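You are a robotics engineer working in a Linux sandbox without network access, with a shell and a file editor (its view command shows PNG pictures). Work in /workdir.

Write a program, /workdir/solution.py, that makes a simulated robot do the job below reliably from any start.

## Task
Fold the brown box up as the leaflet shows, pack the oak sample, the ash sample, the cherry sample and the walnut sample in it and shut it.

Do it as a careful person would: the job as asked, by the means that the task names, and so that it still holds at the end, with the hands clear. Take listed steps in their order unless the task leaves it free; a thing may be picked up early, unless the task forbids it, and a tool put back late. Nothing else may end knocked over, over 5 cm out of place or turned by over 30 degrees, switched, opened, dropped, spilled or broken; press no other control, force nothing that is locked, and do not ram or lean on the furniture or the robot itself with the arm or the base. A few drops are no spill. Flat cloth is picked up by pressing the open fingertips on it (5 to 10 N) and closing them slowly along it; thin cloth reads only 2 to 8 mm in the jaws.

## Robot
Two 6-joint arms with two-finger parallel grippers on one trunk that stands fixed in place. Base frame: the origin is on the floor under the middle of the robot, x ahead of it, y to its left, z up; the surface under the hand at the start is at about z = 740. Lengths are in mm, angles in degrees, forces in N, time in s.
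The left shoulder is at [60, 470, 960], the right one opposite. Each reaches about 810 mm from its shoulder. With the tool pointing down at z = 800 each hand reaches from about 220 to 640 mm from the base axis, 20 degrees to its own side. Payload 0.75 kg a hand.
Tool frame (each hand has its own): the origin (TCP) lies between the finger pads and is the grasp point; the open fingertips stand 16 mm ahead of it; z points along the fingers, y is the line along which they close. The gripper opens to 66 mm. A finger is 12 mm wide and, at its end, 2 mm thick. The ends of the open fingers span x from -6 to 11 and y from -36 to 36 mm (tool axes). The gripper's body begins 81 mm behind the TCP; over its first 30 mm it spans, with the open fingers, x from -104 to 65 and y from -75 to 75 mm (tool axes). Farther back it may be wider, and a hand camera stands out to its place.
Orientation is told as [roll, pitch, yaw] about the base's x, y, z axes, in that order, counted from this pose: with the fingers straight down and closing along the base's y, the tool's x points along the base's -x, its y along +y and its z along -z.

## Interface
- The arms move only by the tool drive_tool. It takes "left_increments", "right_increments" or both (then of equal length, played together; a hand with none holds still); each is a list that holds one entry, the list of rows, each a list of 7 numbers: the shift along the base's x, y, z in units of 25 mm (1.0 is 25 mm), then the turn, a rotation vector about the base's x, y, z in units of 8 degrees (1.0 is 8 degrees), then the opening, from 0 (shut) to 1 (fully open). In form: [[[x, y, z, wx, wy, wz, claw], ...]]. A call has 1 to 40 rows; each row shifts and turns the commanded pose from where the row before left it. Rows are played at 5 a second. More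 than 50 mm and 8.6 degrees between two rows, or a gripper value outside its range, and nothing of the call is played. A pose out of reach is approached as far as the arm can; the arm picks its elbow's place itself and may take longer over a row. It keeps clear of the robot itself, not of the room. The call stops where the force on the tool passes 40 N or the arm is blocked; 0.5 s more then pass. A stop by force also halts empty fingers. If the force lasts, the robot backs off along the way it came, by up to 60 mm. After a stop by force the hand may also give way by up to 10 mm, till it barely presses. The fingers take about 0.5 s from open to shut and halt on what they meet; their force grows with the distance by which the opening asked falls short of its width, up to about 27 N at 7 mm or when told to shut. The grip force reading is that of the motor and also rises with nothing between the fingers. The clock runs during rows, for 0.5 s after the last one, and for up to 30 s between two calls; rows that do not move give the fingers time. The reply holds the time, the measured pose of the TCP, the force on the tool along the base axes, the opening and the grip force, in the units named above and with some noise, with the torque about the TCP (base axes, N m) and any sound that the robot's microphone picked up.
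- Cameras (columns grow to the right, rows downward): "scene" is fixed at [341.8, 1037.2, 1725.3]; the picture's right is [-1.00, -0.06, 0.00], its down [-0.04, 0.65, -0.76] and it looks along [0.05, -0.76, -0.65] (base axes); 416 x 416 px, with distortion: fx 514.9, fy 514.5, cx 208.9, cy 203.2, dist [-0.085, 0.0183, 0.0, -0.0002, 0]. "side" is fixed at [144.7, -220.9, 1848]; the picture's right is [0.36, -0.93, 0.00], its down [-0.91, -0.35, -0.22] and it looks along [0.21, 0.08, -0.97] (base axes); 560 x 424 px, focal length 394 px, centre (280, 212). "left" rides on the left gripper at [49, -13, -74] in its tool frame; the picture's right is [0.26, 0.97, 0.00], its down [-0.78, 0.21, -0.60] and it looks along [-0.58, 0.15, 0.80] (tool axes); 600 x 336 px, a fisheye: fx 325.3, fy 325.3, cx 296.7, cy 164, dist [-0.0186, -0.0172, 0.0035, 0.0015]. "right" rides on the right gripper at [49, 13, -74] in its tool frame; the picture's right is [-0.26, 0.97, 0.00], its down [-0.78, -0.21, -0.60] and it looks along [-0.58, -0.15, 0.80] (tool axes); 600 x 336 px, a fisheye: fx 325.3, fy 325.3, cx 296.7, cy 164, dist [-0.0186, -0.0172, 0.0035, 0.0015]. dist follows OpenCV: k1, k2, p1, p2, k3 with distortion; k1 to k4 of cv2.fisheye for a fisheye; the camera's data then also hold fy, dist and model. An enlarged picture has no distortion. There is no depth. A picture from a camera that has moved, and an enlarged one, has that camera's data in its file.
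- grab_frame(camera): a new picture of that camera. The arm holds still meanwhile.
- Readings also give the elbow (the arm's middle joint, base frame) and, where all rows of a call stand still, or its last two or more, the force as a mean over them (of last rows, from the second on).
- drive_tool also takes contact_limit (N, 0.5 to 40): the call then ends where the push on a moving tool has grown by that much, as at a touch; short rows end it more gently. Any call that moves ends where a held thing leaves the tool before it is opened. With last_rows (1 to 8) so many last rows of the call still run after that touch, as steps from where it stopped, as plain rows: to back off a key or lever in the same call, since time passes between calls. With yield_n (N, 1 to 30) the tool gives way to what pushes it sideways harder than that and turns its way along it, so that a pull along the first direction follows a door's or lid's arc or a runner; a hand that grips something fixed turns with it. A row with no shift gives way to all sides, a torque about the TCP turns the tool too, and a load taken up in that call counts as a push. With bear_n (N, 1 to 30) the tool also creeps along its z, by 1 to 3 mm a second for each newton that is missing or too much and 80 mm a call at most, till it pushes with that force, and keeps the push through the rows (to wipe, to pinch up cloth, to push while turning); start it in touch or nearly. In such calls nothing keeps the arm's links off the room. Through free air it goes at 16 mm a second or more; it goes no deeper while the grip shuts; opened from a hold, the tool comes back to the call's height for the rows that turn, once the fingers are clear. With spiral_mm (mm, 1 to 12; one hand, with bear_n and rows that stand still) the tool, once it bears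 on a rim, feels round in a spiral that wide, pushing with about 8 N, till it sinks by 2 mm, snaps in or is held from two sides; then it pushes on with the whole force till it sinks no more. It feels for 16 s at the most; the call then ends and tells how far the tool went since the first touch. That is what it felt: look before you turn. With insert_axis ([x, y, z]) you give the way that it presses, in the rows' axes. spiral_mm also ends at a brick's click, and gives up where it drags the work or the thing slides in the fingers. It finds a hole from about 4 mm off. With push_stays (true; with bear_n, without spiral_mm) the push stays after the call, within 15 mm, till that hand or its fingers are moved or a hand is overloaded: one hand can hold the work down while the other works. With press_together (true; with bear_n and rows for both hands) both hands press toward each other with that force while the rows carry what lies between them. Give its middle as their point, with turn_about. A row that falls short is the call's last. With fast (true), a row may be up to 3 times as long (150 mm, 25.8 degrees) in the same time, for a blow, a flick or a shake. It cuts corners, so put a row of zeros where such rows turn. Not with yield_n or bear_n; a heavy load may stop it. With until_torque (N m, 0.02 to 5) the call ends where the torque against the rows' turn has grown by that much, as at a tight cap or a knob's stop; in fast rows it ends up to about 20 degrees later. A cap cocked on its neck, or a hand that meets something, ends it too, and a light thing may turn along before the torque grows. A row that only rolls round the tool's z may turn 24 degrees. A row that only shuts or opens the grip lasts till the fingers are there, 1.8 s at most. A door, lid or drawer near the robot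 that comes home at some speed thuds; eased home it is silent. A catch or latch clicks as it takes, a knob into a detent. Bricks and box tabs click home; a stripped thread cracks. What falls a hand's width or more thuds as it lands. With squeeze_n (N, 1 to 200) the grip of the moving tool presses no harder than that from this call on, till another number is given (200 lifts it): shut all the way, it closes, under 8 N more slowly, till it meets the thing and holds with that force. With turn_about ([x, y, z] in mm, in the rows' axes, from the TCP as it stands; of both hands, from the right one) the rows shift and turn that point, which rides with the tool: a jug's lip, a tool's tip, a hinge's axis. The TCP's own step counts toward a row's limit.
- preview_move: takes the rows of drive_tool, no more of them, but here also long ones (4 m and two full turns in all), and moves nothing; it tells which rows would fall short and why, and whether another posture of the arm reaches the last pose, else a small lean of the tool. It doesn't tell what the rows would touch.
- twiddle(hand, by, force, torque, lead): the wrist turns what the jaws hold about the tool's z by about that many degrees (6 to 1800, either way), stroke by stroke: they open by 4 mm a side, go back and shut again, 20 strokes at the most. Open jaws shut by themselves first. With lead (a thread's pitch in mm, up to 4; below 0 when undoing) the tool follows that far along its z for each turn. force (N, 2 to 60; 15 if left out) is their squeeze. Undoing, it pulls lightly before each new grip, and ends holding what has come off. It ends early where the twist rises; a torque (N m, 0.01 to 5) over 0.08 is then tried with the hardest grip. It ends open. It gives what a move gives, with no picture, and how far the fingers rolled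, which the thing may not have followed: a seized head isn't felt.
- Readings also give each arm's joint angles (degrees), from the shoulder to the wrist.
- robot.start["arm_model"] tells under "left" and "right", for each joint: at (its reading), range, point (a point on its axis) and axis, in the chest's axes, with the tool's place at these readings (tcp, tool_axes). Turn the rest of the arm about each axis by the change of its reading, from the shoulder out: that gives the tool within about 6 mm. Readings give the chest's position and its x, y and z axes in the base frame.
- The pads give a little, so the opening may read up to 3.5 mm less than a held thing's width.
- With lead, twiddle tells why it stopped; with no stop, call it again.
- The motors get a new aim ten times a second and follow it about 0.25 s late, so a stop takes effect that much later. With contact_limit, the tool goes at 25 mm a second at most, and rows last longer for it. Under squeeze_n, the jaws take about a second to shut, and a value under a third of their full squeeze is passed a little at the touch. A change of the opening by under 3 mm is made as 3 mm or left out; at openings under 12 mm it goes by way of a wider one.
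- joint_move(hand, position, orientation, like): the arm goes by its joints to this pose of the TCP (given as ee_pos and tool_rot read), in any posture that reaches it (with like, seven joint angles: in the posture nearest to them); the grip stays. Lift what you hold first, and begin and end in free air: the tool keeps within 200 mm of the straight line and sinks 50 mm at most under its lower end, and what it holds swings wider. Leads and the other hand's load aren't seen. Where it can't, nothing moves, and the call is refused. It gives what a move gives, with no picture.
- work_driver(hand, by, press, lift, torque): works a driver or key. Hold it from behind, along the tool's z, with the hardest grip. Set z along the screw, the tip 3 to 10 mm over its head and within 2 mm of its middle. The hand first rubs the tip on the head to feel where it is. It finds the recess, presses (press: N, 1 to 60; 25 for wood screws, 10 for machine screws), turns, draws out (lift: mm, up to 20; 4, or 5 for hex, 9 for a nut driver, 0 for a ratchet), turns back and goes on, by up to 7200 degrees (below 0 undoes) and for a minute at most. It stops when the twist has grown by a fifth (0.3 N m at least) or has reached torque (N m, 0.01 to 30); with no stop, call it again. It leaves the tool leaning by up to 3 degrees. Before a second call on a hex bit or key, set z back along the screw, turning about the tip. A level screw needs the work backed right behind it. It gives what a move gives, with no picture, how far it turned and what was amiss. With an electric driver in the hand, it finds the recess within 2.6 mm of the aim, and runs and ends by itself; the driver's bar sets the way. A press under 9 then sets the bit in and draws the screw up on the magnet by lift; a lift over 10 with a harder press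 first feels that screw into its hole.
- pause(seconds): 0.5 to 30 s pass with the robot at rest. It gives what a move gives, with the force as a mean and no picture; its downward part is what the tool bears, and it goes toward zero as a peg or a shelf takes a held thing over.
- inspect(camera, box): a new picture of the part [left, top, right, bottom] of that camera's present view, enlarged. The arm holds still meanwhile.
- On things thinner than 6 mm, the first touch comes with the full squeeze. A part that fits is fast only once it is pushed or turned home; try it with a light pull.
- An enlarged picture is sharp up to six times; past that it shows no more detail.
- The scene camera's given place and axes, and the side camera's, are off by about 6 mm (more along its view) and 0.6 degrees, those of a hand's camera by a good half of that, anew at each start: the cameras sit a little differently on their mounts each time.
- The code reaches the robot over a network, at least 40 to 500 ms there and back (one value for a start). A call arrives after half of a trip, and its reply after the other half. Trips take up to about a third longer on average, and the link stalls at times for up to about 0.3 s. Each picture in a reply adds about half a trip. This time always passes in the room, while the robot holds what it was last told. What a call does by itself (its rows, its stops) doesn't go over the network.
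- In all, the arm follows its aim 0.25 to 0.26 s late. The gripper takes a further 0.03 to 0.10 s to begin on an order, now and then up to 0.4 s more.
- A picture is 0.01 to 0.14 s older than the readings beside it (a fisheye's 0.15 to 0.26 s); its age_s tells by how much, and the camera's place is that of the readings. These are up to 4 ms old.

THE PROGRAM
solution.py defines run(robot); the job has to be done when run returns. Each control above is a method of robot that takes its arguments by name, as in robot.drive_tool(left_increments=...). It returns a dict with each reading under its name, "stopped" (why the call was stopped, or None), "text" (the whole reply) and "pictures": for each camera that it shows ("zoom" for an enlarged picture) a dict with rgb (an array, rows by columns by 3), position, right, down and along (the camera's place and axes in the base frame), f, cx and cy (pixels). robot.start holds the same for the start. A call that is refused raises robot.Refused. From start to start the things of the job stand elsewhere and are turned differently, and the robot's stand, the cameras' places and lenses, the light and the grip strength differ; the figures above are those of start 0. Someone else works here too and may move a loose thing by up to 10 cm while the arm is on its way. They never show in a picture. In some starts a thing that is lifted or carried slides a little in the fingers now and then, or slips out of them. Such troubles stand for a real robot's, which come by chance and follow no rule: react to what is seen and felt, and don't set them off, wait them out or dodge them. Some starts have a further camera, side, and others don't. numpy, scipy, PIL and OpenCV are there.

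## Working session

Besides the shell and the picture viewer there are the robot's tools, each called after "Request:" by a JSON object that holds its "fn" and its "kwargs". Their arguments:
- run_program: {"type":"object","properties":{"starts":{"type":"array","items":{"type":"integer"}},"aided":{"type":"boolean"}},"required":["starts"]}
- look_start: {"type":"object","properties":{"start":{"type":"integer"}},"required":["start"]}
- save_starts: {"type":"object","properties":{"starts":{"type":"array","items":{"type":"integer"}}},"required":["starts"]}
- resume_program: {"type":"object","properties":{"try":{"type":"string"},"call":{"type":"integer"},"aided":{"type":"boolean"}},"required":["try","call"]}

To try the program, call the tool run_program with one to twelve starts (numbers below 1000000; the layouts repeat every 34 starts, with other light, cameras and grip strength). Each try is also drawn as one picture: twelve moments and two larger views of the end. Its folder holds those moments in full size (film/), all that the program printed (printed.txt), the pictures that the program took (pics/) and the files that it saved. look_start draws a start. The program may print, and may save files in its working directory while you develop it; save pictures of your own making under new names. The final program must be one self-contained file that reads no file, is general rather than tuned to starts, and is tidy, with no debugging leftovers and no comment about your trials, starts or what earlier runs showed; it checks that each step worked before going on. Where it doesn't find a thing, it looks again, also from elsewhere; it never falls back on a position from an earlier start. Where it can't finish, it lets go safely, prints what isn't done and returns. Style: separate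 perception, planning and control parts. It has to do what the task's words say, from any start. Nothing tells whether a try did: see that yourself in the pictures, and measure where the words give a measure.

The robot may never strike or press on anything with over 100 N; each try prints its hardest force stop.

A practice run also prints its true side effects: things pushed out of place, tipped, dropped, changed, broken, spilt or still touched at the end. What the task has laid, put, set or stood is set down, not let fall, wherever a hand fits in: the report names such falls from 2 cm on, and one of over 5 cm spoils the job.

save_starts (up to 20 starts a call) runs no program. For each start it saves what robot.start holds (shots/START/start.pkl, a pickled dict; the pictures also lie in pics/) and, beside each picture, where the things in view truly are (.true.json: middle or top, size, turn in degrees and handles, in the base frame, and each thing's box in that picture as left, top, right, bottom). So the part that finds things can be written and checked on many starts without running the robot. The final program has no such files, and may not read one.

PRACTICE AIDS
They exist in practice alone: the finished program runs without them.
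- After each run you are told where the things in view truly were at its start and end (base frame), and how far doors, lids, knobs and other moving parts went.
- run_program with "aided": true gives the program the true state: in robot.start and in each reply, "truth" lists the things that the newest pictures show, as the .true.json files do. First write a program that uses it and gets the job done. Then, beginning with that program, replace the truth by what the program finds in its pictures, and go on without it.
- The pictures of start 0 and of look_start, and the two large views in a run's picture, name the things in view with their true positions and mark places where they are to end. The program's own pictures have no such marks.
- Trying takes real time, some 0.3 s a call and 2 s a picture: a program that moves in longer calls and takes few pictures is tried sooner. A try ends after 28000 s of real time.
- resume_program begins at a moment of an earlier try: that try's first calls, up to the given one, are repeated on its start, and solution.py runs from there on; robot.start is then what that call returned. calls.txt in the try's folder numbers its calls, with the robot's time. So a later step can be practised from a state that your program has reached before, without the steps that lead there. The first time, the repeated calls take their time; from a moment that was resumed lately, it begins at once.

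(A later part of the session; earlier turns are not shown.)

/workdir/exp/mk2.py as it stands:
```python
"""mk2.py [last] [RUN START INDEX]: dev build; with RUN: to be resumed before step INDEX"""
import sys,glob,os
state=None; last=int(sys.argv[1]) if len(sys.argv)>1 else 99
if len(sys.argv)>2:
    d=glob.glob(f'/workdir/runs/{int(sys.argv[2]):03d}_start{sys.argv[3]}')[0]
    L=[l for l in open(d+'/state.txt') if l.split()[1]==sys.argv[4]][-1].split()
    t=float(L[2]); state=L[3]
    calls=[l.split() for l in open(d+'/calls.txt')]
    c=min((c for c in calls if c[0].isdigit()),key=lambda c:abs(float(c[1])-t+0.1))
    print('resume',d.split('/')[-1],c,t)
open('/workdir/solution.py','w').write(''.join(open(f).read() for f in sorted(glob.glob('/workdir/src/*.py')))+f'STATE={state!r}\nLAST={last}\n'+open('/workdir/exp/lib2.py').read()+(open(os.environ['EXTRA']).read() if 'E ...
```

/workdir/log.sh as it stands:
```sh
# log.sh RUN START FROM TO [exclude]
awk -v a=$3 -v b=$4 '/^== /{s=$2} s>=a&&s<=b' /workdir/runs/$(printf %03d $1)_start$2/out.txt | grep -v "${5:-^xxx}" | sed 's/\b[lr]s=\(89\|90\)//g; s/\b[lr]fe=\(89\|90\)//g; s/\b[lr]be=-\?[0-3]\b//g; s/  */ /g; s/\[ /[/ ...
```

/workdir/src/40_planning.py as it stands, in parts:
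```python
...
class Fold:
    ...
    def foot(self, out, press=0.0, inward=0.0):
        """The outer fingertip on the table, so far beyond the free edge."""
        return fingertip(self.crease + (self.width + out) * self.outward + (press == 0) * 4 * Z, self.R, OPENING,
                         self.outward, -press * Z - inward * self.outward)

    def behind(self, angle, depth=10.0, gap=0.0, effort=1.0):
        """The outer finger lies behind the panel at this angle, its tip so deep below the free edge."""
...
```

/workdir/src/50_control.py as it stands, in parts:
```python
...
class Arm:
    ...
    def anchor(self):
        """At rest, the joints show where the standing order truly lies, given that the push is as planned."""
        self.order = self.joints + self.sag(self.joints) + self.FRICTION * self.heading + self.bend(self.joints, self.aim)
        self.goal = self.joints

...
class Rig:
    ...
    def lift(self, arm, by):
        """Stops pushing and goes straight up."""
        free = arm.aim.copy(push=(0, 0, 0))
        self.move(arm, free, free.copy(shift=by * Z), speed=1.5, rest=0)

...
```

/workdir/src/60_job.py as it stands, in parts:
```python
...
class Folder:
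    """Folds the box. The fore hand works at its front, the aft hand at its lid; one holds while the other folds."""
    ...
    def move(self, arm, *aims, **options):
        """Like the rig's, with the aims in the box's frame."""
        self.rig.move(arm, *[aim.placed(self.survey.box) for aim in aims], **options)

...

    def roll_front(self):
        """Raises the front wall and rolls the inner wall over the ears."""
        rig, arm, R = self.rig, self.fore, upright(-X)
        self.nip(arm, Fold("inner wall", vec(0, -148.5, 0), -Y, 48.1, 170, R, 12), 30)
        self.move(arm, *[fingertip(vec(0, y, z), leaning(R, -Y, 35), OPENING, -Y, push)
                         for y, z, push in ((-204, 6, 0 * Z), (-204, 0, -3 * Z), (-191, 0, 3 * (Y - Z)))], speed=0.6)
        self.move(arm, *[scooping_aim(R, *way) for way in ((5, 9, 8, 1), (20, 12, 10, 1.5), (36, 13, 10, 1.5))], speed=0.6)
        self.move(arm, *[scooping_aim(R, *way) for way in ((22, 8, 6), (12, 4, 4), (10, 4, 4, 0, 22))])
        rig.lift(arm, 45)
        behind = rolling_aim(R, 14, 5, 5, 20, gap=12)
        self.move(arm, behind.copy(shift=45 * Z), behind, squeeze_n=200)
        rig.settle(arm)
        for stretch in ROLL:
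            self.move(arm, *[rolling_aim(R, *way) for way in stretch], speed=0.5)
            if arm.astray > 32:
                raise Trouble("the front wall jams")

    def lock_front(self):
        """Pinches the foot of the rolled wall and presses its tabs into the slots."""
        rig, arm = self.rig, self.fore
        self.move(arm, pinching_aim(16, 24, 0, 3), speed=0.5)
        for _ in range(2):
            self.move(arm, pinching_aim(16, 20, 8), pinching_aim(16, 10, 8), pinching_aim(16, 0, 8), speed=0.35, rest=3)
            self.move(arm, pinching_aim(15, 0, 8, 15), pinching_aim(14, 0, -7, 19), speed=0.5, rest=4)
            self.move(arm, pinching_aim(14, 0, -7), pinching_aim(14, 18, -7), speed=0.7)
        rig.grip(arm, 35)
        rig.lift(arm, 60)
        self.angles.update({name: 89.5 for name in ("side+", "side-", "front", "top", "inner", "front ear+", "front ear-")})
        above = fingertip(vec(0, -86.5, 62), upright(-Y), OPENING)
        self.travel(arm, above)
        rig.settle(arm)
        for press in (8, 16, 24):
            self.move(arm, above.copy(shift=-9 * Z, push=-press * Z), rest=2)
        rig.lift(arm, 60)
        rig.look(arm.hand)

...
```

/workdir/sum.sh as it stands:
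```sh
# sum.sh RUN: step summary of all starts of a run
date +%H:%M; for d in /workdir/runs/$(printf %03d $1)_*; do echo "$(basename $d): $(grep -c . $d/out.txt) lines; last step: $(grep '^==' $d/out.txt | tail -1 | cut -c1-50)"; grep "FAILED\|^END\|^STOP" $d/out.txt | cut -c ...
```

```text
truly, parts that move: brown box left back ear turns from 90 (shut) to 0 (open) degrees: 0 at the start, -0.4 to 0.2 on the way, -0.3 at the end; brown box left lid wing turns from 90 (shut) to 0 (open) degrees: 0 at the start, 0 to 0.6 on the way, 0.6 at the end; brown box back wall turns from 90 (shut) to 0 (open) degrees: -0 at the start, -0 to 0.4 on the way, 0.1 at the end; brown box lid turns from 90 (shut) to 0 (open) degrees: 0 at the start, -0.5 to 0 on the way, -0.4 at the end; brown box right front ear turns from 90 (shut) to 0 (open) degrees: -0 at the start, -1.9 to 145.3 on the way, 90.5 at the end; brown box left side turns from 90 (shut) to 0 (open) degrees: 0 at the start, 0 to 132.6 on the way, 85.1 at the end; brown box wall top turns from 90 (shut) to 0 (open) degrees: -0 at the start, -0 to 68.1 on the way, 51.2 at the end; brown box front wall turns from 90 (shut) to 0 (open) degrees: -0 at the start, -0.2 to 91.4 on the way, 88.4 at the end

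start 7: the program ran to its end; ended at 333 s after 162 calls; force stops 1, the hardest at 40 N; side effects: sample box front is still touched; sample box inner is still touched; picture: runs/053_start7/film.png
truly, at the start (base frame, mm): brown box middle [470.0, -93.0, 741.0], turned 35.0 degrees; oak sample middle [445.0, 416.0, 750.0], turned 41.0 degrees; brown box inside top [469.0, -91.0, 743.0], turned 35.0 degrees; ash sample middle [666.0, -391.0, 750.0], turned -19.0 degrees; cherry sample middle [492.0, 261.0, 750.0], turned -163.0 degrees; walnut sample middle [509.0, -397.0, 750.0], turned 81.0 degrees; brown box lid middle [338.0, 94.0, 741.0], turned to 0.0 degrees (shut 90.0, open 0.0); brown box lid flap middle [277.0, 182.0, 741.0], turned to 0.0 degrees (shut 90.0, open 0.0); brown box right lid wing middle [420.0, 155.0, 741.0], turned to 0.0 degrees (shut 90.0, open 0.0); brown box left lid wing middle [253.0, 39.0, 741.0], turned to 0.0 degrees (shut 90.0, open 0.0); brown box back wall middle [402.0, 3.0, 741.0], turned to -0.0 degrees (shut 90.0, open 0.0); brown box right back ear middle [494.0, 67.0, 741.0], turned to 0.0 degrees (shut 90.0, open 0.0); brown box left back ear middle [312.0, -62.0, 741.0], turned to 0.0 degrees (shut 90.0, open 0.0); brown box left side middle [378.0, -157.0, 741.0], turned to 0.0 degrees (shut 90.0, open 0.0); brown box left front ear middle [446.0, -253.0, 741.0], turned to -0.0 degrees (shut 90.0, open 0.0); brown box front wall middle [537.0, -188.0, 741.0], turned to -0.0 degrees (shut 90.0, open 0.0)
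truly, at the end (base frame, mm): brown box middle [406.0, -66.0, 741.0], turned 5.0 degrees; oak sample middle [445.0, 416.0, 750.0], turned 41.0 degrees; brown box inside top [406.0, -64.0, 743.0], turned 5.0 degrees; ash sample middle [666.0, -391.0, 750.0], turned -19.0 degrees; cherry sample middle [510.0, 324.0, 750.0], turned 162.0 degrees; walnut sample middle [509.0, -397.0, 750.0], turned 81.0 degrees; brown box wall top middle [413.0, -157.0, 794.0], turned to 42.8 degrees (shut 90.0, open 0.0); brown box inner wall middle [412.0, -136.0, 780.0], turned to 90.4 degrees (shut 90.0, open 0.0); brown box front wall middle [414.0, -158.0, 767.0], turned to 87.9 degrees (shut 90.0, open 0.0); brown box back wall middle [396.0, 50.0, 742.0], turned to 0.1 degrees (shut 90.0, open 0.0); brown box left front ear middle [354.0, -159.0, 769.0], turned to 89.4 degrees (shut 90.0, open 0.0); brown box right front ear middle [473.0, -149.0, 769.0], turned to 89.4 degrees (shut 90.0, open 0.0); brown box right back ear middle [485.0, 57.0, 766.0], turned to -1.1 degrees (shut 90.0, open 0.0); brown box left back ear middle [307.0, 42.0, 766.0], turned to -0.5 degrees (shut 90.0, open 0.0); brown box right side middle [494.0, -59.0, 767.0], turned to 84.5 degrees (shut 90.0, open 0.0); brown box left side middle [317.0, -74.0, 767.0], turned to 84.5 degrees (shut 90.0, open 0.0)
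truly, parts that move: brown box lid turns from 90 (shut) to 0 (open) degrees: 0 at the start, -0.6 to 0.1 on the way, -0.4 at the end; brown box lid flap turns from 90 (shut) to 0 (open) degrees: 0 at the start, 0 to 0.2 on the way, 0.2 at the end; brown box right lid wing turns from 90 (shut) to 0 (open) degrees: 0 at the start, 0 to 0.4 on the way, 0.4 at the end; brown box left lid wing turns from 90 (shut) to 0 (open) degrees: 0 at the start, 0 to 0.3 on the way, 0.3 at the end; brown box back wall turns from 90 (shut) to 0 (open) degrees: -0 at the start, -0 to 0.5 on the way, 0.1 at the end; brown box right back ear turns from 90 (shut) to 0 (open) degrees: 0 at the start, -2.1 to 0.2 on the way, -1.1 at the end; brown box left back ear turns from 90 (shut) to 0 (open) degrees: 0 at the start, -0.5 to 0.2 on the way, -0.5 at the end; brown box left side turns from 90 (shut) to 0 (open) degrees: 0 at the start, 0 to 134.4 on the way, 84.5 at the end

start 17: the program ran to its end; ended at 369 s after 177 calls; force stops 1, the hardest at 41 N; side effects: sample box is still touched; sample box front is still touched; sample box inner is still touched; picture: runs/053_start17/film.png
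truly, at the start (base frame, mm): brown box middle [338.0, -18.0, 741.0], turned 167.0 degrees; oak sample middle [486.0, 413.0, 750.0], turned 109.0 degrees; brown box inside top [337.0, -19.0, 743.0], turned 167.0 degrees; ash sample middle [461.0, -334.0, 750.0], turned -145.0 degrees; cherry sample middle [246.0, 212.0, 750.0], turned 1.0 degrees; walnut sample middle [447.0, -457.0, 750.0], turned 121.0 degrees; brown box left back ear middle [421.0, -156.0, 741.0], turned to 0.0 degrees (shut 90.0, open 0.0); brown box back wall middle [312.0, -132.0, 741.0], turned to -0.0 degrees (shut 90.0, open 0.0); brown box left lid wing middle [386.0, -266.0, 741.0], turned to 0.0 degrees (shut 90.0, open 0.0); brown box lid middle [287.0, -240.0, 741.0], turned to 0.0 degrees (shut 90.0, open 0.0); brown box left side middle [447.0, -42.0, 741.0], turned to 0.0 degrees (shut 90.0, open 0.0); brown box right back ear middle [203.0, -106.0, 741.0], turned to 0.0 degrees (shut 90.0, open 0.0); brown box wall top middle [370.0, 124.0, 741.0], turned to -0.0 degrees (shut 90.0, open 0.0); brown box right lid wing middle [188.0, -221.0, 741.0], turned to 0.0 degrees (shut 90.0, open 0.0); brown box inner wall middle [376.0, 151.0, 741.0], turned to 0.0 degrees (shut 90.0, open 0.0); brown box front wall middle [363.0, 96.0, 741.0], turned to -0.0 degrees (shut 90.0, open 0.0)
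truly, at the end (base frame, mm): brown box middle [397.0, 58.0, 741.0], turned 175.0 degrees; oak sample middle [486.0, 413.0, 750.0], turned 109.0 degrees; brown box inside top [397.0, 56.0, 743.0], turned 175.0 degrees; ash sample middle [484.0, -354.0, 750.0], turned -165.0 degrees; cherry sample middle [398.0, 369.0, 750.0], turned -17.0 degrees; walnut sample middle [447.0, -457.0, 750.0], turned 121.0 degrees; brown box wall top middle [405.0, 148.0, 794.0], turned to 46.1 degrees (shut 90.0, open 0.0); brown box inner wall middle [403.0, 124.0, 785.0], turned to 72.4 degrees (shut 90.0, open 0.0); brown box front wall middle [406.0, 150.0, 767.0], turned to 88.8 degrees (shut 90.0, open 0.0); brown box back wall middle [387.0, -58.0, 741.0], turned to 0.2 degrees (shut 90.0, open 0.0); brown box right front ear middle [345.0, 150.0, 769.0], turned to 91.6 degrees (shut 90.0, open 0.0); brown box left front ear middle [465.0, 140.0, 769.0], turned to 91.6 degrees (shut 90.0, open 0.0); brown box right back ear middle [298.0, -50.0, 766.0], turned to -0.6 degrees (shut 90.0, open 0.0); brown box left back ear middle [476.0, -66.0, 766.0], turned to -0.4 degrees (shut 90.0, open 0.0); brown box right side middle [309.0, 66.0, 766.0], turned to 83.9 degrees (shut 90.0, open 0.0); brown box left side middle [486.0, 50.0, 766.0], turned to 83.9 degrees (shut 90.0, open 0.0)
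truly, parts that move: brown box left back ear turns from 90 (shut) to 0 (open) degrees: 0 at the start, -0.5 to 0.1 on the way, -0.4 at the end; brown box back wall turns from 90 (shut) to 0 (open) degrees: -0 at the start, -0.1 to 0.5 on the way, 0.2 at the end; brown box left lid wing turns from 90 (shut) to 0 (open) degrees: 0 at the start, 0 to 0.2 on the way, 0.2 at the end; brown box lid turns from 90 (shut) to 0 (open) degrees: 0 at the start, -0.5 to 0.1 on the way, -0.5 at the end; brown box left side turns from 90 (shut) to 0 (open) degrees: 0 at the start, 0 to 133.5 on the way, 83.9 at the end; brown box right back ear turns from 90 (shut) to 0 (open) degrees: 0 at the start, -0.6 to 0.2 on the way, -0.6 at the end; brown box wall top turns from 90 (shut) to 0 (open) degrees: -0 at the start, -0 to 67.1 on the way, 46.1 at the end; brown box right lid wing turns from 90 (shut) to 0 (open) degrees: 0 at the start, 0 to 0.4 on the way, 0.4 at the end

start 27: the program ran to its end; ended at 140 s after 78 calls; force stops 0; side effects: none; picture: runs/053_start27/film.png
truly, at the start (base frame, mm): brown box middle [364.0, -130.0, 741.0], turned 2.0 degrees; oak sample middle [492.0, 322.0, 750.0], turned 173.0 degrees; brown box inside top [364.0, -128.0, 743.0], turned 2.0 degrees; ash sample middle [328.0, -609.0, 750.0], turned -107.0 degrees; cherry sample middle [625.0, 69.0, 750.0], turned -129.0 degrees; walnut sample middle [361.0, -402.0, 750.0], turned -53.0 degrees; brown box left lid wing middle [256.0, 99.0, 741.0], turned to 0.0 degrees (shut 90.0, open 0.0); brown box left back ear middle [249.0, -16.0, 741.0], turned to 0.0 degrees (shut 90.0, open 0.0); brown box lid middle [358.0, 99.0, 741.0], turned to 0.0 degrees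 (shut 90.0, open 0.0); brown box back wall middle [361.0, -13.0, 741.0], turned to -0.0 degrees (shut 90.0, open 0.0); brown box inner wall middle [368.0, -303.0, 741.0], turned to 0.0 degrees (shut 90.0, open 0.0); brown box wall top middle [368.0, -275.0, 741.0], turned to -0.0 degrees (shut 90.0, open 0.0); brown box front wall middle [367.0, -246.0, 741.0], turned to -0.0 degrees (shut 90.0, open 0.0); brown box left front ear middle [255.0, -250.0, 741.0], turned to -0.0 degrees (shut 90.0, open 0.0); brown box lid flap middle [355.0, 205.0, 741.0], turned to 0.0 degrees (shut 90.0, open 0.0); brown box right lid wing middle [459.0, 105.0, 741.0], turned to 0.0 degrees (shut 90.0, open 0.0)
truly, at the end (base frame, mm): brown box middle [364.0, -130.0, 741.0], turned 2.0 degrees; oak sample middle [510.0, 341.0, 750.0], turned 164.0 degrees; brown box inside top [364.0, -128.0, 743.0], turned 2.0 degrees; ash sample middle [328.0, -609.0, 750.0], turned -107.0 degrees; cherry sample middle [625.0, 69.0, 750.0], turned -129.0 degrees; walnut sample middle [361.0, -402.0, 750.0], turned -53.0 degrees; brown box inner wall middle [368.0, -303.0, 741.0], turned to 0.0 degrees (shut 90.0, open 0.0); brown box wall top middle [368.0, -275.0, 741.0], turned to -0.0 degrees (shut 90.0, open 0.0); brown box front wall middle [367.0, -246.0, 741.0], turned to -0.0 degrees (shut 90.0, open 0.0); brown box left front ear middle [255.0, -250.0, 741.0], turned to -0.0 degrees (shut 90.0, open 0.0); brown box lid flap middle [355.0, 205.0, 741.0], turned to 0.0 degrees (shut 90.0, open 0.0); brown box right front ear middle [478.0, -244.0, 741.0], turned to -0.0 degrees (shut 90.0, open 0.0); brown box left side middle [252.0, -133.0, 741.0], turned to 0.0 degrees (shut 90.0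, open 0.0); leaflet middle [693.0, -260.0, 873.0], turned -109.0 degrees; brown box right side middle [475.0, -127.0, 741.0], turned to 0.0 degrees (shut 90.0, open 0.0); brown box lid middle [358.0, 99.0, 741.0], turned to 0.0 degrees (shut 90.0, open 0.0)
truly, parts that move: brown box left lid wing turns from 90 (shut) to 0 (open) degrees: 0 at the start, 0 to 0 on the way, 0 at the end; brown box left back ear turns from 90 (shut) to 0 (open) degrees: 0 at the start, 0 to 0 on the way, 0 at the end; brown box lid turns from 90 (shut) to 0 (open) degrees: 0 at the start, 0 to 0 on the way, 0 at the end; brown box back wall turns from 90 (shut) to 0 (open) degrees: -0 at the start, -0 to -0 on the way, -0 at the end; brown box inner wall turns from 90 (shut) to 0 (open) degrees: 0 at the start, 0 to 0 on the way, 0 at the end; brown box wall top turns from 90 (shut) to 0 (open) degrees: -0 at the start, -0 to -0 on the way, -0 at the end; brown box front wall turns from 90 (shut) to 0 (open) degrees: -0 at the start, -0 to -0 on the way, -0 at the end; brown box left front ear turns from 90 (shut) to 0 (open) degrees: -0 at the start, -0 to -0 on the way, -0 at the end

start 32: the program ran to its end; ended at 807 s after 371 calls; force stops 0; side effects: none; picture: runs/053_start32/film.png
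truly, at the start (base frame, mm): brown box middle [440.0, 14.0, 741.0], turned -170.0 degrees; oak sample middle [307.0, 247.0, 750.0], turned -8.0 degrees; brown box inside top [441.0, 12.0, 743.0], turned -170.0 degrees; ash sample middle [484.0, -466.0, 750.0], turned 29.0 degrees; cherry sample middle [496.0, 326.0, 750.0], turned -113.0 degrees; walnut sample middle [311.0, -475.0, 750.0], turned -152.0 degrees; brown box right lid wing middle [382.0, -232.0, 741.0], turned to 0.0 degrees (shut 90.0, open 0.0); brown box lid middle [481.0, -211.0, 741.0], turned to 0.0 degrees (shut 90.0, open 0.0); brown box right back ear middle [351.0, -121.0, 741.0], turned to 0.0 degrees (shut 90.0, open 0.0); brown box back wall middle [461.0, -101.0, 741.0], turned to -0.0 degrees (shut 90.0, open 0.0); brown box lid flap middle [500.0, -316.0, 741.0], turned to 0.0 degrees (shut 90.0, open 0.0); brown box left lid wing middle [582.0, -196.0, 741.0], turned to 0.0 degrees (shut 90.0, open 0.0); brown box right front ear middle [310.0, 109.0, 741.0], turned to -0.0 degrees (shut 90.0, open 0.0); brown box front wall middle [419.0, 129.0, 741.0], turned to -0.0 degrees (shut 90.0, open 0.0); brown box wall top middle [414.0, 157.0, 741.0], turned to -0.0 degrees (shut 90.0, open 0.0); brown box left back ear middle [571.0, -81.0, 741.0], turned to 0.0 degrees (shut 90.0, open 0.0)
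truly, at the end (base frame, mm): brown box middle [391.0, 74.0, 741.0], turned -177.0 degrees; oak sample middle [425.0, 109.0, 753.0], turned -89.0 degrees; brown box inside top [391.0, 73.0, 743.0], turned -177.0 degrees; ash sample middle [428.0, 27.0, 753.0], turned 91.0 degrees; cherry sample middle [364.0, 107.0, 753.0], turned 92.0 degrees; walnut sample middle [366.0, 25.0, 753.0], turned 92.0 degrees; brown box inner wall middle [385.0, 189.0, 794.0], turned to 70.8 degrees (shut 90.0, open 0.0); brown box back wall middle [395.0, -18.0, 767.0], turned to 87.9 degrees (shut 90.0, open 0.0); brown box lid flap middle [387.0, 158.0, 768.0], turned to 78.7 degrees (shut 90.0, open 0.0); brown box wall top middle [385.0, 207.0, 775.0], turned to 33.1 degrees (shut 90.0, open 0.0); brown box left back ear middle [453.0, -10.0, 767.0], turned to 92.5 degrees (shut 90.0, open 0.0); brown box left front ear middle [444.0, 168.0, 767.0], turned to 85.3 degrees (shut 90.0, open 0.0); brown box right back ear middle [336.0, -15.0, 767.0], turned to 92.4 degrees (shut 90.0, open 0.0); brown box lid middle [391.0, 68.0, 790.0], turned to 93.2 degrees (shut 90.0, open 0.0); brown box front wall middle [385.0, 186.0, 757.0], turned to 37.5 degrees (shut 90.0, open 0.0); brown box right front ear middle [329.0, 162.0, 767.0], turned to 85.3 degrees (shut 90.0, open 0.0)
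truly, parts that move: brown box right lid wing turns from 90 (shut) to 0 (open) degrees: 0 at the start, 0 to 158.4 on the way, 91.9 at the end; brown box lid turns from 90 (shut) to 0 (open) degrees: 0 at the start, -1 to 93.2 on the way, 93.2 at the end; brown box right back ear turns from 90 (shut) to 0 (open) degrees: 0 at the start, -1.2 to 153.8 on the way, 92.4 at the end; brown box back wall turns from 90 (shut) to 0 (open) degrees: -0 at the start, -1.9 to 90.5 on the way, 87.9 at the end; brown box lid flap turns from 90 (shut) to 0 (open) degrees: 0 at the start, 0 to 105.1 on the way, 78.7 at the end; brown box left lid wing turns from 90 (shut) to 0 (open) degrees: 0 at the start, 0 to 172 on the way, 99.8 at the end; brown box right front ear turns from 90 (shut) to 0 (open) degrees: -0 at the start, -1.3 to 139 on the way, 85.3 at the end; brown box front wall turns from 90 (shut) to 0 (open) degrees: -0 at the start, -0.3 to 91.4 on the way, 37.5 at the end
```

```bash
cd /workdir && ./sum.sh 53
```

```text
15:03
053_start1: 376 lines; last step: == 14 shutting the box real 766 oak[432, -29, 753]
STOP stopped in row 3 (right hand): the held thing left the tool; the commanded pose is now the measured one []
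END real 839 clock 895 iw=71 bw=90 lf=82 wt=34 l=91 rfe=86 lbe=93 fw=39 rbe=108 lfe=85 oak[428, -47, 753]-91/0 ash[426, -116, 753]90/0 che[366, -39, 753]-90/0 wal[364, -116, 753]-90/0
053_start17: 166 lines; last step: == 6 locking its tabs real 421 oak[486, 413, 750]1
STOP stopped in row 3 (left hand): the force on the tool passed its limit at 41 N (the readings are from after the stop); the commanded pose is now the measured one []
FAILED 6 locking its tabs Trouble('stopped in row 3 (left hand): the force on the tool passed its limit at 41 N (the readings are from after the stop); the commanded pose is now the measured one') 
END real 424 clock 369 wt=46 iw=72 fw=89 rfe=92 lfe=92 rs=84 ls=84 oak[486, 413, 750]109/0 ash[484, -354, 750]-165/0 che[398, 369, 750]-17/0 wal[447, -457, 750]121/0
053_start2: 337 lines; last step: == 12 packing the cherry sample real 819 oak[424, 
STOP stopped in row 3 (right hand): the held thing left the tool; the commanded pose is now the measured one []
STOP stopped in row 2 (right hand): the held thing left the tool; the commanded pose is now the measured one []
STOP None ["left hand out of reach, approached as far as the arm can: row 1 (row 1: the arm can't take that pose from this posture; short by 0.0 mm and 4.0 degrees)"]
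FAILED 12 packing the cherry sample Trouble('a pose was out of reach') 
END real 850 clock 915 lbe=86 bw=36 ls=80 rbe=88 rs=77 lfe=79 iw=68 fw=50 rfe=86 oak[417, -36, 753]92/0 ash[409, -117, 753]92/0 che[359, -41, 753]88/0 wal[650, -445, 750]-173/0
053_start27: 50 lines; last step: == 1 making room real 55 oak[492, 322, 750]173/0 a
FAILED 1 making room Trouble('the cherry sample is not to be seen') 
END real 166 clock 136  oak[510, 341, 750]164/0 ash[328, -609, 750]-107/0 che[625, 69, 750]-129/0 wal[361, -402, 750]-53/0
053_start3: 127 lines; last step: == 6 locking its tabs real 352 oak[338, 358, 750]-
STOP stopped in row 3 (right hand): the force on the tool passed its limit at 41 N (the readings are from after the stop); the commanded pose is now the measured one []
FAILED 6 locking its tabs Trouble('stopped in row 3 (right hand): the force on the tool passed its limit at 41 N (the readings are from after the stop); the commanded pose is now the measured one') 
END real 354 clock 290 wt=48 iw=68 fw=90 lfe=93 rfe=93 ls=84 rs=84 oak[338, 358, 750]-99/0 ash[455, -431, 750]85/0 che[430, 377, 750]-61/0 wal[620, -371, 750]73/0
053_start32: 345 lines; last step: == 14 shutting the box real 707 oak[428, 105, 753]
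END real 774 clock 806 iw=71 bw=88 lf=79 wt=33 lbe=92 lfe=85 rbe=92 l=93 fw=38 rfe=85 oak[425, 109, 753]-89/0 ash[428, 27, 753]91/0 che[364, 107, 753]92/0 wal[366, 25, 753]92/0
053_start4: 147 lines; last step: == 6 locking its tabs real 387 oak[455, 396, 750]-
STOP stopped in row 3 (right hand): the force on the tool passed its limit at 40 N (the readings are from after the stop); the commanded pose is now the measured one []
FAILED 6 locking its tabs Trouble('stopped in row 3 (right hand): the force on the tool passed its limit at 40 N (the readings are from after the stop); the commanded pose is now the measured one') 
END real 390 clock 338 wt=43 iw=86 fw=89 rfe=91 lfe=91 rs=84 ls=84 oak[455, 396, 750]-10/0 ash[278, -448, 750]-92/0 che[515, 481, 750]-179/0 wal[534, -368, 750]-165/0
053_start5: 321 lines; last step: == 14 shutting the box real 826 oak[428, -20, 753]
STOP stopped in row 5 (right hand): the force on the tool passed its limit at 40 N (the readings are from after the stop); the commanded pose is now the measured one []
FAILED 14 shutting the box Trouble('stopped in row 5 (right hand): the force on the tool passed its limit at 40 N (the readings are from after the stop); the commanded pose is now the measured one') 
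END real 841 clock 894 iw=86 wt=38 fw=44 lfe=90 rfe=95 ls=90 rs=89 lbe=90 rbe=90 bw=39 oak[428, -20, 753]-87/0 ash[431, -101, 753]93/0 che[365, -22, 753]93/0 wal[370, -105, 753]-88/0
053_start6: 139 lines; last step: == 6 locking its tabs real 377 oak[450, 451, 750]1
STOP stopped in row 3 (right hand): the force on the tool passed its limit at 42 N (the readings are from after the stop); the commanded pose is now the measured one []
STOP stopped in row 2 (right hand): the held thing left the tool; the commanded pose is now the measured one []
FAILED 6 locking its tabs Trouble('stopped in row 3 (right hand): the force on the tool passed its limit at 42 N (the readings are from after the stop); the commanded pose is now the measured one') 
END real 380 clock 312 wt=51 iw=81 fw=88 lfe=91 rfe=91 rbe=-1 rs=85 ls=85 oak[450, 451, 750]125/0 ash[393, -411, 750]-64/0 che[499, 355, 750]-14/0 wal[649, -421, 750]133/0
053_start7: 157 lines; last step: == 6 locking its tabs real 391 oak[445, 416, 750]4
STOP stopped in row 3 (right hand): the force on the tool passed its limit at 40 N (the readings are from after the stop); the commanded pose is now the measured one []
STOP stopped in row 2 (right hand): the held thing left the tool; the commanded pose is now the measured one []
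FAILED 6 locking its tabs Trouble('stopped in row 3 (right hand): the force on the tool passed its limit at 40 N (the readings are from after the stop); the commanded pose is now the measured one') 
END real 394 clock 333 wt=43 iw=88 fw=88 lfe=89 rfe=89 rbe=-1 rs=84 ls=84 oak[445, 416, 750]41/0 ash[666, -391, 750]-19/0 che[510, 324, 750]162/0 wal[509, -397, 750]81/0
```

```bash
cd /workdir && for s in 1 3 4 32; do echo "--- $s"; ./log.sh 53 $s 5 6 "settle\|see \|nip\|^==" | sed 's/roll_front//; s/lock_front/L/; s/ \+/ /g' | sed -n '1,19p' | awk 'NR==1||NR>=6' | cut -c1-125; done
```

```text
--- 1
323 R[2 -198 -1] e[2 -7 -1] F[-7 -12 13] w66 iw=6 wt=2 lfe=81 rfe=86 ls=77 rs=76 B(-4,-2,-0) 
338 R[-2 -147 71] e[-2 1 1] F[-3 -7 4] w30 iw=25 wt=22 fw=38 lfe=81 rfe=86 ls=77 rs=76 B(-4,-2,-0) 
340 R[-2 -114 71] e[-2 1 -0] F[-5 -6 4] w50 iw=28 wt=50 fw=42 lfe=81 rfe=86 ls=77 rs=76 B(-4,-2,-0) 
343 R[-2 -74 68] e[-2 0 -2] F[-6 -5 4] w58 iw=27 wt=56 fw=72 lfe=85 rfe=87 ls=76 rs=76 B(-4,-2,-0) 
344 R[-2 -62 64] e[-2 3 1] F[-4 -3 7] w58 wt=56 iw=27 fw=82 lfe=100 rfe=102 ls=77 rs=77 B(-4,-2,-0) 
345 R[-2 -54 58] e[-2 7 4] F[-5 1 12] w59 wt=56 iw=28 fw=89 lfe=111 rfe=113 ls=80 rs=80 B(-4,-2,-0) 
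346 R[-2 -52 52] e[-2 8 4] F[-1 4 13] w59 wt=58 iw=34 fw=91 lfe=115 rfe=118 ls=84 rs=84 B(-4,-2,-0) 
348 R[-2 -52 51] e[-2 10 11] F[-1 5 24] w59 wt=57 iw=37 fw=92 lfe=116 rfe=119 ls=85 rs=85 B(-4,-2,-0) 
349 R[-2 -52 50] e[-2 13 18] F[-5 3 31] w58 wt=55 iw=40 fw=92 lfe=116 rfe=119 ls=86 rs=86 B(-4,-2,-0) 
351 R[-2 -59 44] e[-2 6 12] F[-8 -5 22] w34 wt=42 iw=68 fw=91 lfe=112 rfe=116 rs=91 B(-4,-2,-0) 
STOP stopped in row 3 (right hand): the held thing left the tool; the commanded pose is now the measured one []
355 R[-0 -72 24] e[-0 -0 -1] F[-1 -2 5] w20 iw=100 wt=59 fw=89 ls=87 rs=87 B(-4,-2,-0) 
357 L R[-1 -81 14] e[-1 0 -2] F[-4 -3 4] w24 iw=103 fw=89 wt=56 ls=87 rs=87 B(-4,-2,-0) 
360 L R[-1 -86 12] e[-1 2 -4] F[6 9 -2] w10 fw=90 iw=120 wt=59 ls=88 rs=88 B(-5,-1,-0) 
364 L R[-2 -88 11] e[-2 0 -3] F[-3 -2 25] w9 iw=118 fw=90 wt=62 ls=88 rs=88 B(-5,-1,-0) 
--- 3
257 R[-0 -203 0] e[-0 -12 0] F[-10 -18 19] w66 iw=4 wt=4 rfe=84 lfe=83 ls=76 rs=78 B(-2,4,-0) 
272 R[-1 -146 71] e[-1 1 1] F[-5 -6 3] w30 iw=21 wt=29 fw=37 lfe=83 rfe=84 ls=76 rs=78 B(-2,4,-0) 
274 R[-1 -115 70] e[-1 -1 -1] F[-4 -6 3] w49 iw=22 wt=58 fw=41 lfe=83 rfe=84 ls=76 rs=78 B(-2,4,-0) 
277 R[-1 -75 69] e[-1 -1 -1] F[-5 -4 4] w58 iw=20 wt=63 fw=73 rfe=86 ls=76 rs=78 B(-2,4,-0) 
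278 R[-1 -63 64] e[-1 2 1] F[-5 -4 6] w58 wt=62 iw=20 fw=84 lfe=106 rfe=101 ls=78 rs=79 B(-2,4,-0) 
279 R[-0 -56 59] e[-0 5 4] F[-3 1 10] w58 wt=62 iw=22 fw=90 lfe=116 rfe=111 ls=81 rs=82 B(-2,4,-0) 
280 R[-0 -54 52] e[-0 6 3] F[-2 3 13] w59 wt=69 iw=24 fw=91 lfe=121 rfe=114 ls=87 rs=87 B(-2,4,-0) 
282 R[-0 -55 50] e[-0 7 10] F[-1 4 22] w58 wt=67 iw=29 fw=92 lfe=121 rfe=114 ls=88 rs=88 B(-2,4,-0) 
283 R[-0 -54 49] e[-0 11 17] F[-6 2 24] w58 wt=66 iw=31 fw=92 lfe=121 rfe=114 rs=88 B(-2,4,-0) 
285 R[-0 -62 45] e[-0 3 13] F[-8 -6 23] w35 wt=44 iw=69 fw=90 lfe=114 rfe=93 ls=92 rs=83 B(-2,4,-0) 
286 R[0 -66 44] e[0 6 20] F[-7 -5 34] w33 wt=37 iw=76 fw=91 lfe=114 rfe=94 ls=92 rs=83 B(-2,4,1) 
STOP stopped in row 3 (right hand): the force on the tool passed its limit at 41 N (the readings are from after the stop); th
290 L R[1 -77 42] e[0 -0 0] F[2 1 -1] w35 wt=48 iw=68 fw=90 lfe=93 rfe=93 ls=84 rs=84 B(-1,4,1) 
FAILED 6 locking its tabs Trouble('stopped in row 3 (right hand): the force on the tool passed its limit at 41 N (the reading
END real 354 clock 290 wt=48 iw=68 fw=90 lfe=93 rfe=93 ls=84 rs=84 oak[338, 358, 750]-99/0 ash[455, -431, 750]85/0 che[430, 3
--- 4
304 R[1 -203 2] e[1 -12 2] F[-11 -16 20] w66 iw=7 lfe=79 rfe=86 rs=78 ls=77 B(-9,-1,0) 
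320 R[-1 -147 70] e[-1 1 0] F[-5 -6 5] w30 iw=30 wt=20 fw=34 lfe=79 rfe=86 rs=78 ls=77 B(-9,-1,0) 
322 R[-1 -116 70] e[-1 -2 -1] F[-4 -6 4] w50 iw=36 wt=44 fw=38 lfe=79 rfe=86 rs=78 ls=77 B(-9,-1,0) 
324 R[-1 -77 68] e[-1 -3 -2] F[-6 -5 3] w58 iw=36 wt=53 fw=66 rfe=86 lfe=83 rs=78 ls=76 B(-9,-1,0) 
326 R[-0 -64 64] e[-0 1 1] F[-4 -3 8] w58 wt=53 iw=36 fw=78 rfe=95 lfe=101 rs=79 ls=77 B(-9,-1,0) 
327 R[-0 -56 59] e[-0 6 5] F[-4 1 12] w59 wt=52 iw=38 fw=86 rfe=106 lfe=112 rs=81 ls=80 B(-9,-1,0) 
328 R[-0 -53 54] e[-0 7 5] F[-3 5 16] w59 wt=52 iw=45 fw=89 rfe=110 lfe=118 rs=84 ls=85 B(-9,-1,0) 
329 R[-0 -52 51] e[-0 10 11] F[0 6 20] w59 wt=52 iw=46 fw=91 rfe=113 lfe=121 rs=86 ls=87 B(-9,-1,0) 
330 R[-0 -51 50] e[-0 14 18] F[-3 6 28] w59 wt=51 iw=49 fw=92 rfe=113 lfe=121 rs=87 ls=88 B(-9,-1,0) 
333 R[0 -59 44] e[0 6 12] F[-7 -5 22] w33 wt=33 iw=82 fw=91 lfe=112 rfe=93 ls=92 rs=83 B(-9,-1,0) 
334 R[0 -64 44] e[0 8 20] F[-9 -4 32] w31 wt=28 iw=89 fw=91 lfe=110 rfe=93 ls=92 rs=83 B(-9,-1,0) 
STOP stopped in row 3 (right hand): the force on the tool passed its limit at 40 N (the readings are from after the stop); th
338 L R[-0 -76 38] e[-0 -1 -0] F[2 -0 0] w32 wt=43 iw=86 fw=89 rfe=91 lfe=91 rs=84 ls=84 B(-9,-1,0) 
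FAILED 6 locking its tabs Trouble('stopped in row 3 (right hand): the force on the tool passed its limit at 40 N (the reading
END real 390 clock 338 wt=43 iw=86 fw=89 rfe=91 lfe=91 rs=84 ls=84 oak[455, 396, 750]-10/0 ash[278, -448, 750]-92/0 che[515, 
--- 32
249 L[1 -202 1] e[1 -11 1] F[-9 -17 19] w66 iw=6 wt=2 rfe=80 lfe=88 ls=79 rs=78 B(-1,2,-1) 
266 L[-1 -146 72] e[-1 2 2] F[-5 -8 4] w30 iw=25 wt=23 fw=37 rfe=80 lfe=88 ls=79 rs=78 B(-1,2,0) 
268 L[-1 -115 70] e[-1 -1 -1] F[-4 -7 3] w49 iw=28 wt=52 fw=39 rfe=80 lfe=88 ls=79 rs=78 B(-1,2,0) 
271 L[-1 -76 69] e[-1 -1 -1] F[-5 -5 3] w59 iw=27 wt=58 fw=69 lfe=88 rfe=84 ls=79 rs=77 B(-1,2,0) 
272 L[-1 -63 64] e[-1 2 2] F[-6 -4 6] w59 wt=58 iw=27 fw=80 lfe=96 rfe=99 ls=79 rs=78 B(-1,2,0) 
273 L[-1 -56 58] e[-1 6 4] F[-2 1 11] w59 wt=58 iw=30 fw=88 lfe=107 rfe=111 ls=82 rs=81 B(-1,2,0) 
274 L[-1 -54 53] e[-1 7 4] F[-2 4 13] w59 wt=61 iw=35 fw=89 lfe=110 rfe=113 ls=85 rs=86 B(-1,2,0) 
275 L[-1 -53 49] e[-1 9 9] F[0 7 19] w59 wt=59 iw=40 fw=91 lfe=113 rfe=116 ls=88 rs=88 B(-1,2,0) 
276 L[-1 -53 47] e[-1 13 15] F[-3 4 26] w59 wt=56 iw=46 fw=91 lfe=112 rfe=116 ls=88 B(-1,2,-1) 
278 L[-1 -62 37] e[-1 3 5] F[-5 -4 12] w31 wt=40 iw=88 fw=90 rfe=102 lfe=92 rs=92 ls=84 B(-1,1,-1) 
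280 L[-0 -69 37] e[-0 3 12] F[-3 -2 20] w24 wt=31 iw=105 fw=91 rfe=99 lfe=92 rs=92 ls=84 B(-1,1,-1) 
282 L L[-0 -80 18] e[-0 1 2] F[-4 -4 6] w26 iw=106 fw=89 wt=48 ls=86 rs=86 B(-1,1,-1) 
286 L L[0 -87 16] e[0 1 0] F[4 6 -6] w10 iw=121 fw=90 wt=57 ls=88 rs=88 B(-1,1,-1) 
290 L L[0 -89 15] e[0 -1 1] F[-6 -6 28] w9 iw=119 fw=90 wt=61 ls=88 rs=88 B(-1,1,-1) 
292 L L[1 -87 15] e[1 -3 1] F[-3 -2 3] w18 iw=116 fw=90 wt=54 ls=88 rs=88 B(-1,2,-1) 
```

```bash
cd /workdir
cat > exp/x1.py <<'E'

def _sweep(self, arm, fold, top, dwell):
        self.move(arm, fold.foot(6), fold.foot(6, 5), fold.foot(-2, 5, 6), speed=0.6)
        self.move(arm, *[fold.behind(angle) for angle in np.linspace(12, top - 18, 16)])
        arm.anchor()
        self.move(arm, *[fold.behind(angle) for angle in np.linspace(top - 18, top, 4)], rest=2, speed=0.7)
        for angle,effort in ((141,2),(144,3),(146,4),(148,5.5))[:4 if fold.name=='side+' else 3]:
            self.move(arm, fold.behind(angle,effort=effort), rest=2, speed=0.5)
        self.move(arm, fold.behind(angle,effort=effort), rest=25, speed=0.5)
        back = 0.6 * top - 12
        self.move(arm, *[fold.behind(angle, effort=max(0, angle - back - 15) / (top - back))
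                         for angle in np.linspace(top, back, 8)], speed=1.3)
        self.rig.lift(arm, 55)
Folder.sweep=_sweep
E
EXTRA=exp/x1.py python3 exp/mk2.py 3 53 4 3
```

```text
resume 053_start4 ['70', '114.0', 's', 'pause'] 114.0
```

Request:
{"fn": "resume_program", "kwargs": {"try": "053_start4", "call": 70, "aided": true}}

```text
start 4: the program ran to its end; ended at 245 s after 60 calls; force stops 0; side effects: sample box is still touched; picture: runs/054_start4/film.png
truly, at the start (base frame, mm): brown box middle [378.0, -18.0, 741.0], turned 8.0 degrees; oak sample middle [435.0, 376.0, 750.0], turned -59.0 degrees; brown box inside top [378.0, -17.0, 743.0], turned 8.0 degrees; ash sample middle [278.0, -448.0, 750.0], turned -92.0 degrees; cherry sample middle [536.0, 299.0, 750.0], turned 92.0 degrees; walnut sample middle [534.0, -368.0, 750.0], turned -165.0 degrees; brown box left front ear middle [284.0, -150.0, 741.0], turned to -0.0 degrees (shut 90.0, open 0.0); brown box front wall middle [394.0, -134.0, 741.0], turned to -0.0 degrees (shut 90.0, open 0.0); brown box wall top middle [398.0, -162.0, 741.0], turned to -0.0 degrees (shut 90.0, open 0.0); brown box inner wall middle [402.0, -190.0, 741.0], turned to 0.0 degrees (shut 90.0, open 0.0); brown box left side middle [267.0, -34.0, 741.0], turned to 0.0 degrees (shut 90.0, open 0.0); brown box left back ear middle [251.0, 81.0, 741.0], turned to 0.0 degrees (shut 90.0, open 0.0); brown box back wall middle [362.0, 97.0, 741.0], turned to -0.0 degrees (shut 90.0, open 0.0); brown box right front ear middle [505.0, -119.0, 741.0], turned to -0.0 degrees (shut 90.0, open 0.0); brown box left lid wing middle [245.0, 197.0, 741.0], turned to 0.0 degrees (shut 90.0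, open 0.0); brown box lid middle [346.0, 208.0, 741.0], turned to 0.0 degrees (shut 90.0, open 0.0)
truly, at the end (base frame, mm): brown box middle [396.0, -70.0, 741.0], turned 3.0 degrees; oak sample middle [455.0, 396.0, 750.0], turned -10.0 degrees; brown box inside top [396.0, -68.0, 743.0], turned 3.0 degrees; ash sample middle [278.0, -448.0, 750.0], turned -92.0 degrees; cherry sample middle [515.0, 481.0, 750.0], turned -179.0 degrees; walnut sample middle [534.0, -368.0, 750.0], turned -165.0 degrees; brown box back wall middle [391.0, 47.0, 742.0], turned to 0.3 degrees (shut 90.0, open 0.0); brown box left side middle [308.0, -74.0, 767.0], turned to 86.4 degrees (shut 90.0, open 0.0); brown box left back ear middle [297.0, 41.0, 766.0], turned to -11.8 degrees (shut 90.0, open 0.0); brown box right back ear middle [494.0, 44.0, 768.0], turned to -41.1 degrees (shut 90.0, open 0.0); brown box left front ear middle [307.0, -191.0, 766.0], turned to -11.8 degrees (shut 90.0, open 0.0); brown box right side middle [480.0, -66.0, 767.0], turned to 94.1 degrees (shut 90.0, open 0.0); brown box front wall middle [401.0, -187.0, 742.0], turned to 0.0 degrees (shut 90.0, open 0.0); brown box lid middle [386.0, 158.0, 742.0], turned to -0.3 degrees (shut 90.0, open 0.0); brown box wall top middle [402.0, -215.0, 742.0], turned to 0.0 degrees (shut 90.0, open 0.0); brown box inner wall middle [403.0, -243.0, 742.0], turned to -0.0 degrees (shut 90.0, open 0.0)
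truly, parts that move: brown box left front ear turns from 90 (shut) to 0 (open) degrees: -0 at the start, -27.9 to 0.2 on the way, -11.8 at the end; brown box front wall turns from 90 (shut) to 0 (open) degrees: -0 at the start, -0 to 0.2 on the way, 0 at the end; brown box wall top turns from 90 (shut) to 0 (open) degrees: -0 at the start, -0 to -0 on the way, 0 at the end; brown box inner wall turns from 90 (shut) to 0 (open) degrees: 0 at the start, 0 to 0 on the way, -0 at the end; brown box left side turns from 90 (shut) to 0 (open) degrees: 0 at the start, 0 to 146.4 on the way, 86.4 at the end; brown box left back ear turns from 90 (shut) to 0 (open) degrees: 0 at the start, -27.9 to 0.2 on the way, -11.8 at the end; brown box back wall turns from 90 (shut) to 0 (open) degrees: -0 at the start, -0.4 to 0.5 on the way, 0.3 at the end; brown box right front ear turns from 90 (shut) to 0 (open) degrees: -0 at the start, -75.9 to 0.2 on the way, -41.1 at the end
```

```bash
cd /workdir && ./log.sh 54 4 3 3 "nip\|see\|hold" | sed 's/_sweep<fold_up//; s/fold_up<raise_sides//'
```

```text
== 3 raising the sides real 0 oak[455, 396, 750]-10/0 ash[278, -448, 750]-92/0 che[515, 481, 750]-179/0 wal[534, -368, 750]-165/0
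153  R[135 -53 3] e[-0 2 3] F[16 4 3] w66 rs=10 B(-9,-2,-1) 
156  R[67 -53 39] e[-1 2 3] F[5 -0 -1] w66 rs=112 B(-12,-3,-2) 
158  R[57 -52 28] e[-1 3 -1] F[8 3 1] w66 rs=134 B(-12,-3,-2) 
159  R[55 -52 26] e[-2 3 -1] F[11 5 4] w66 rs=137 rbe=-5 rfe=-5 B(-12,-3,-2) 
160  R[54 -53 25] e[-2 2 -0] F[10 2 6] w66 rs=140 rbe=-10 rfe=-10 B(-13,-3,-2) 
162  R[52 -53 23] e[-3 2 -1] F[10 0 9] w66 rs=144 rbe=-19 rfe=-19 B(-13,-3,-2) 
163  R[50 -53 20] e[-4 2 -3] F[13 -2 15] w66 rs=149 rfe=-36 rbe=-36 B(-13,-3,-2) 
169  R[46 -54 14] e[-8 1 -9] F[13 -2 12] w66 rfe=-76 rs=160 rbe=-76 B(-14,-4,-3) 
171  R[104 -55 35] e[1 0 -2] F[-6 -5 2] w66 rs=94 rfe=-41 rbe=-41 B(-14,-4,-3) 
173 lift<_sweep R[102 -56 88] e[-1 -1 -5] F[3 3 -2] w66 rs=94 rfe=-41 rbe=-41 B(-14,-4,-3) 
226  R[-132 -54 2] e[3 1 2] F[-13 -6 12] w66 ls=15 rbe=-41 rs=94 B(-7,-2,-0) 
229  R[-64 -57 38] e[4 -2 2] F[-8 -5 4] w66 ls=118 rbe=-41 rs=94 B(-6,-3,1) 
230  R[-58 -54 29] e[0 1 -0] F[-6 -4 5] w66 ls=132 rbe=-41 rs=94 rfe=-41 B(-5,-3,1) 
232  R[-57 -54 27] e[1 1 -0] F[-9 -5 6] w66 ls=136 lfe=-3 rbe=-41 rs=94 rfe=-41 B(-5,-3,1) 
233  R[-54 -54 25] e[2 1 -1] F[-7 -0 10] w66 ls=141 lfe=-13 lbe=-13 rbe=-41 rs=94 rfe=-41 B(-5,-3,1) 
235  R[-53 -54 23] e[2 1 -1] F[-10 0 11] w66 ls=144 lfe=-21 lbe=-21 rbe=-41 rs=94 rfe=-41 B(-5,-3,1) 
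240  R[-52 -54 22] e[3 1 -3] F[-9 2 10] w66 ls=146 lfe=-28 lbe=-28 rbe=-41 rs=94 rfe=-41 B(-5,-3,2) 
243  R[-105 -51 37] e[-2 4 -0] F[4 4 -3] w66 ls=86 lfe=-12 lbe=-12 rbe=-41 rs=94 B(-5,-3,2) 
244 lift<_sweep R[-107 -51 92] e[-4 4 -0] F[1 0 -3] w66 ls=86 lbe=-12 lfe=-12 rbe=-41 rs=94 B(-5,-3,2) 
END real 98 clock 244 ls=86 lbe=-12 rbe=-41 lfe=-12 rs=94 oak[455, 396, 750]-10/0 ash[278, -448, 750]-92/0 che[515, 481, 750]-179/0 wal[534, -368, 750]-165/0
```

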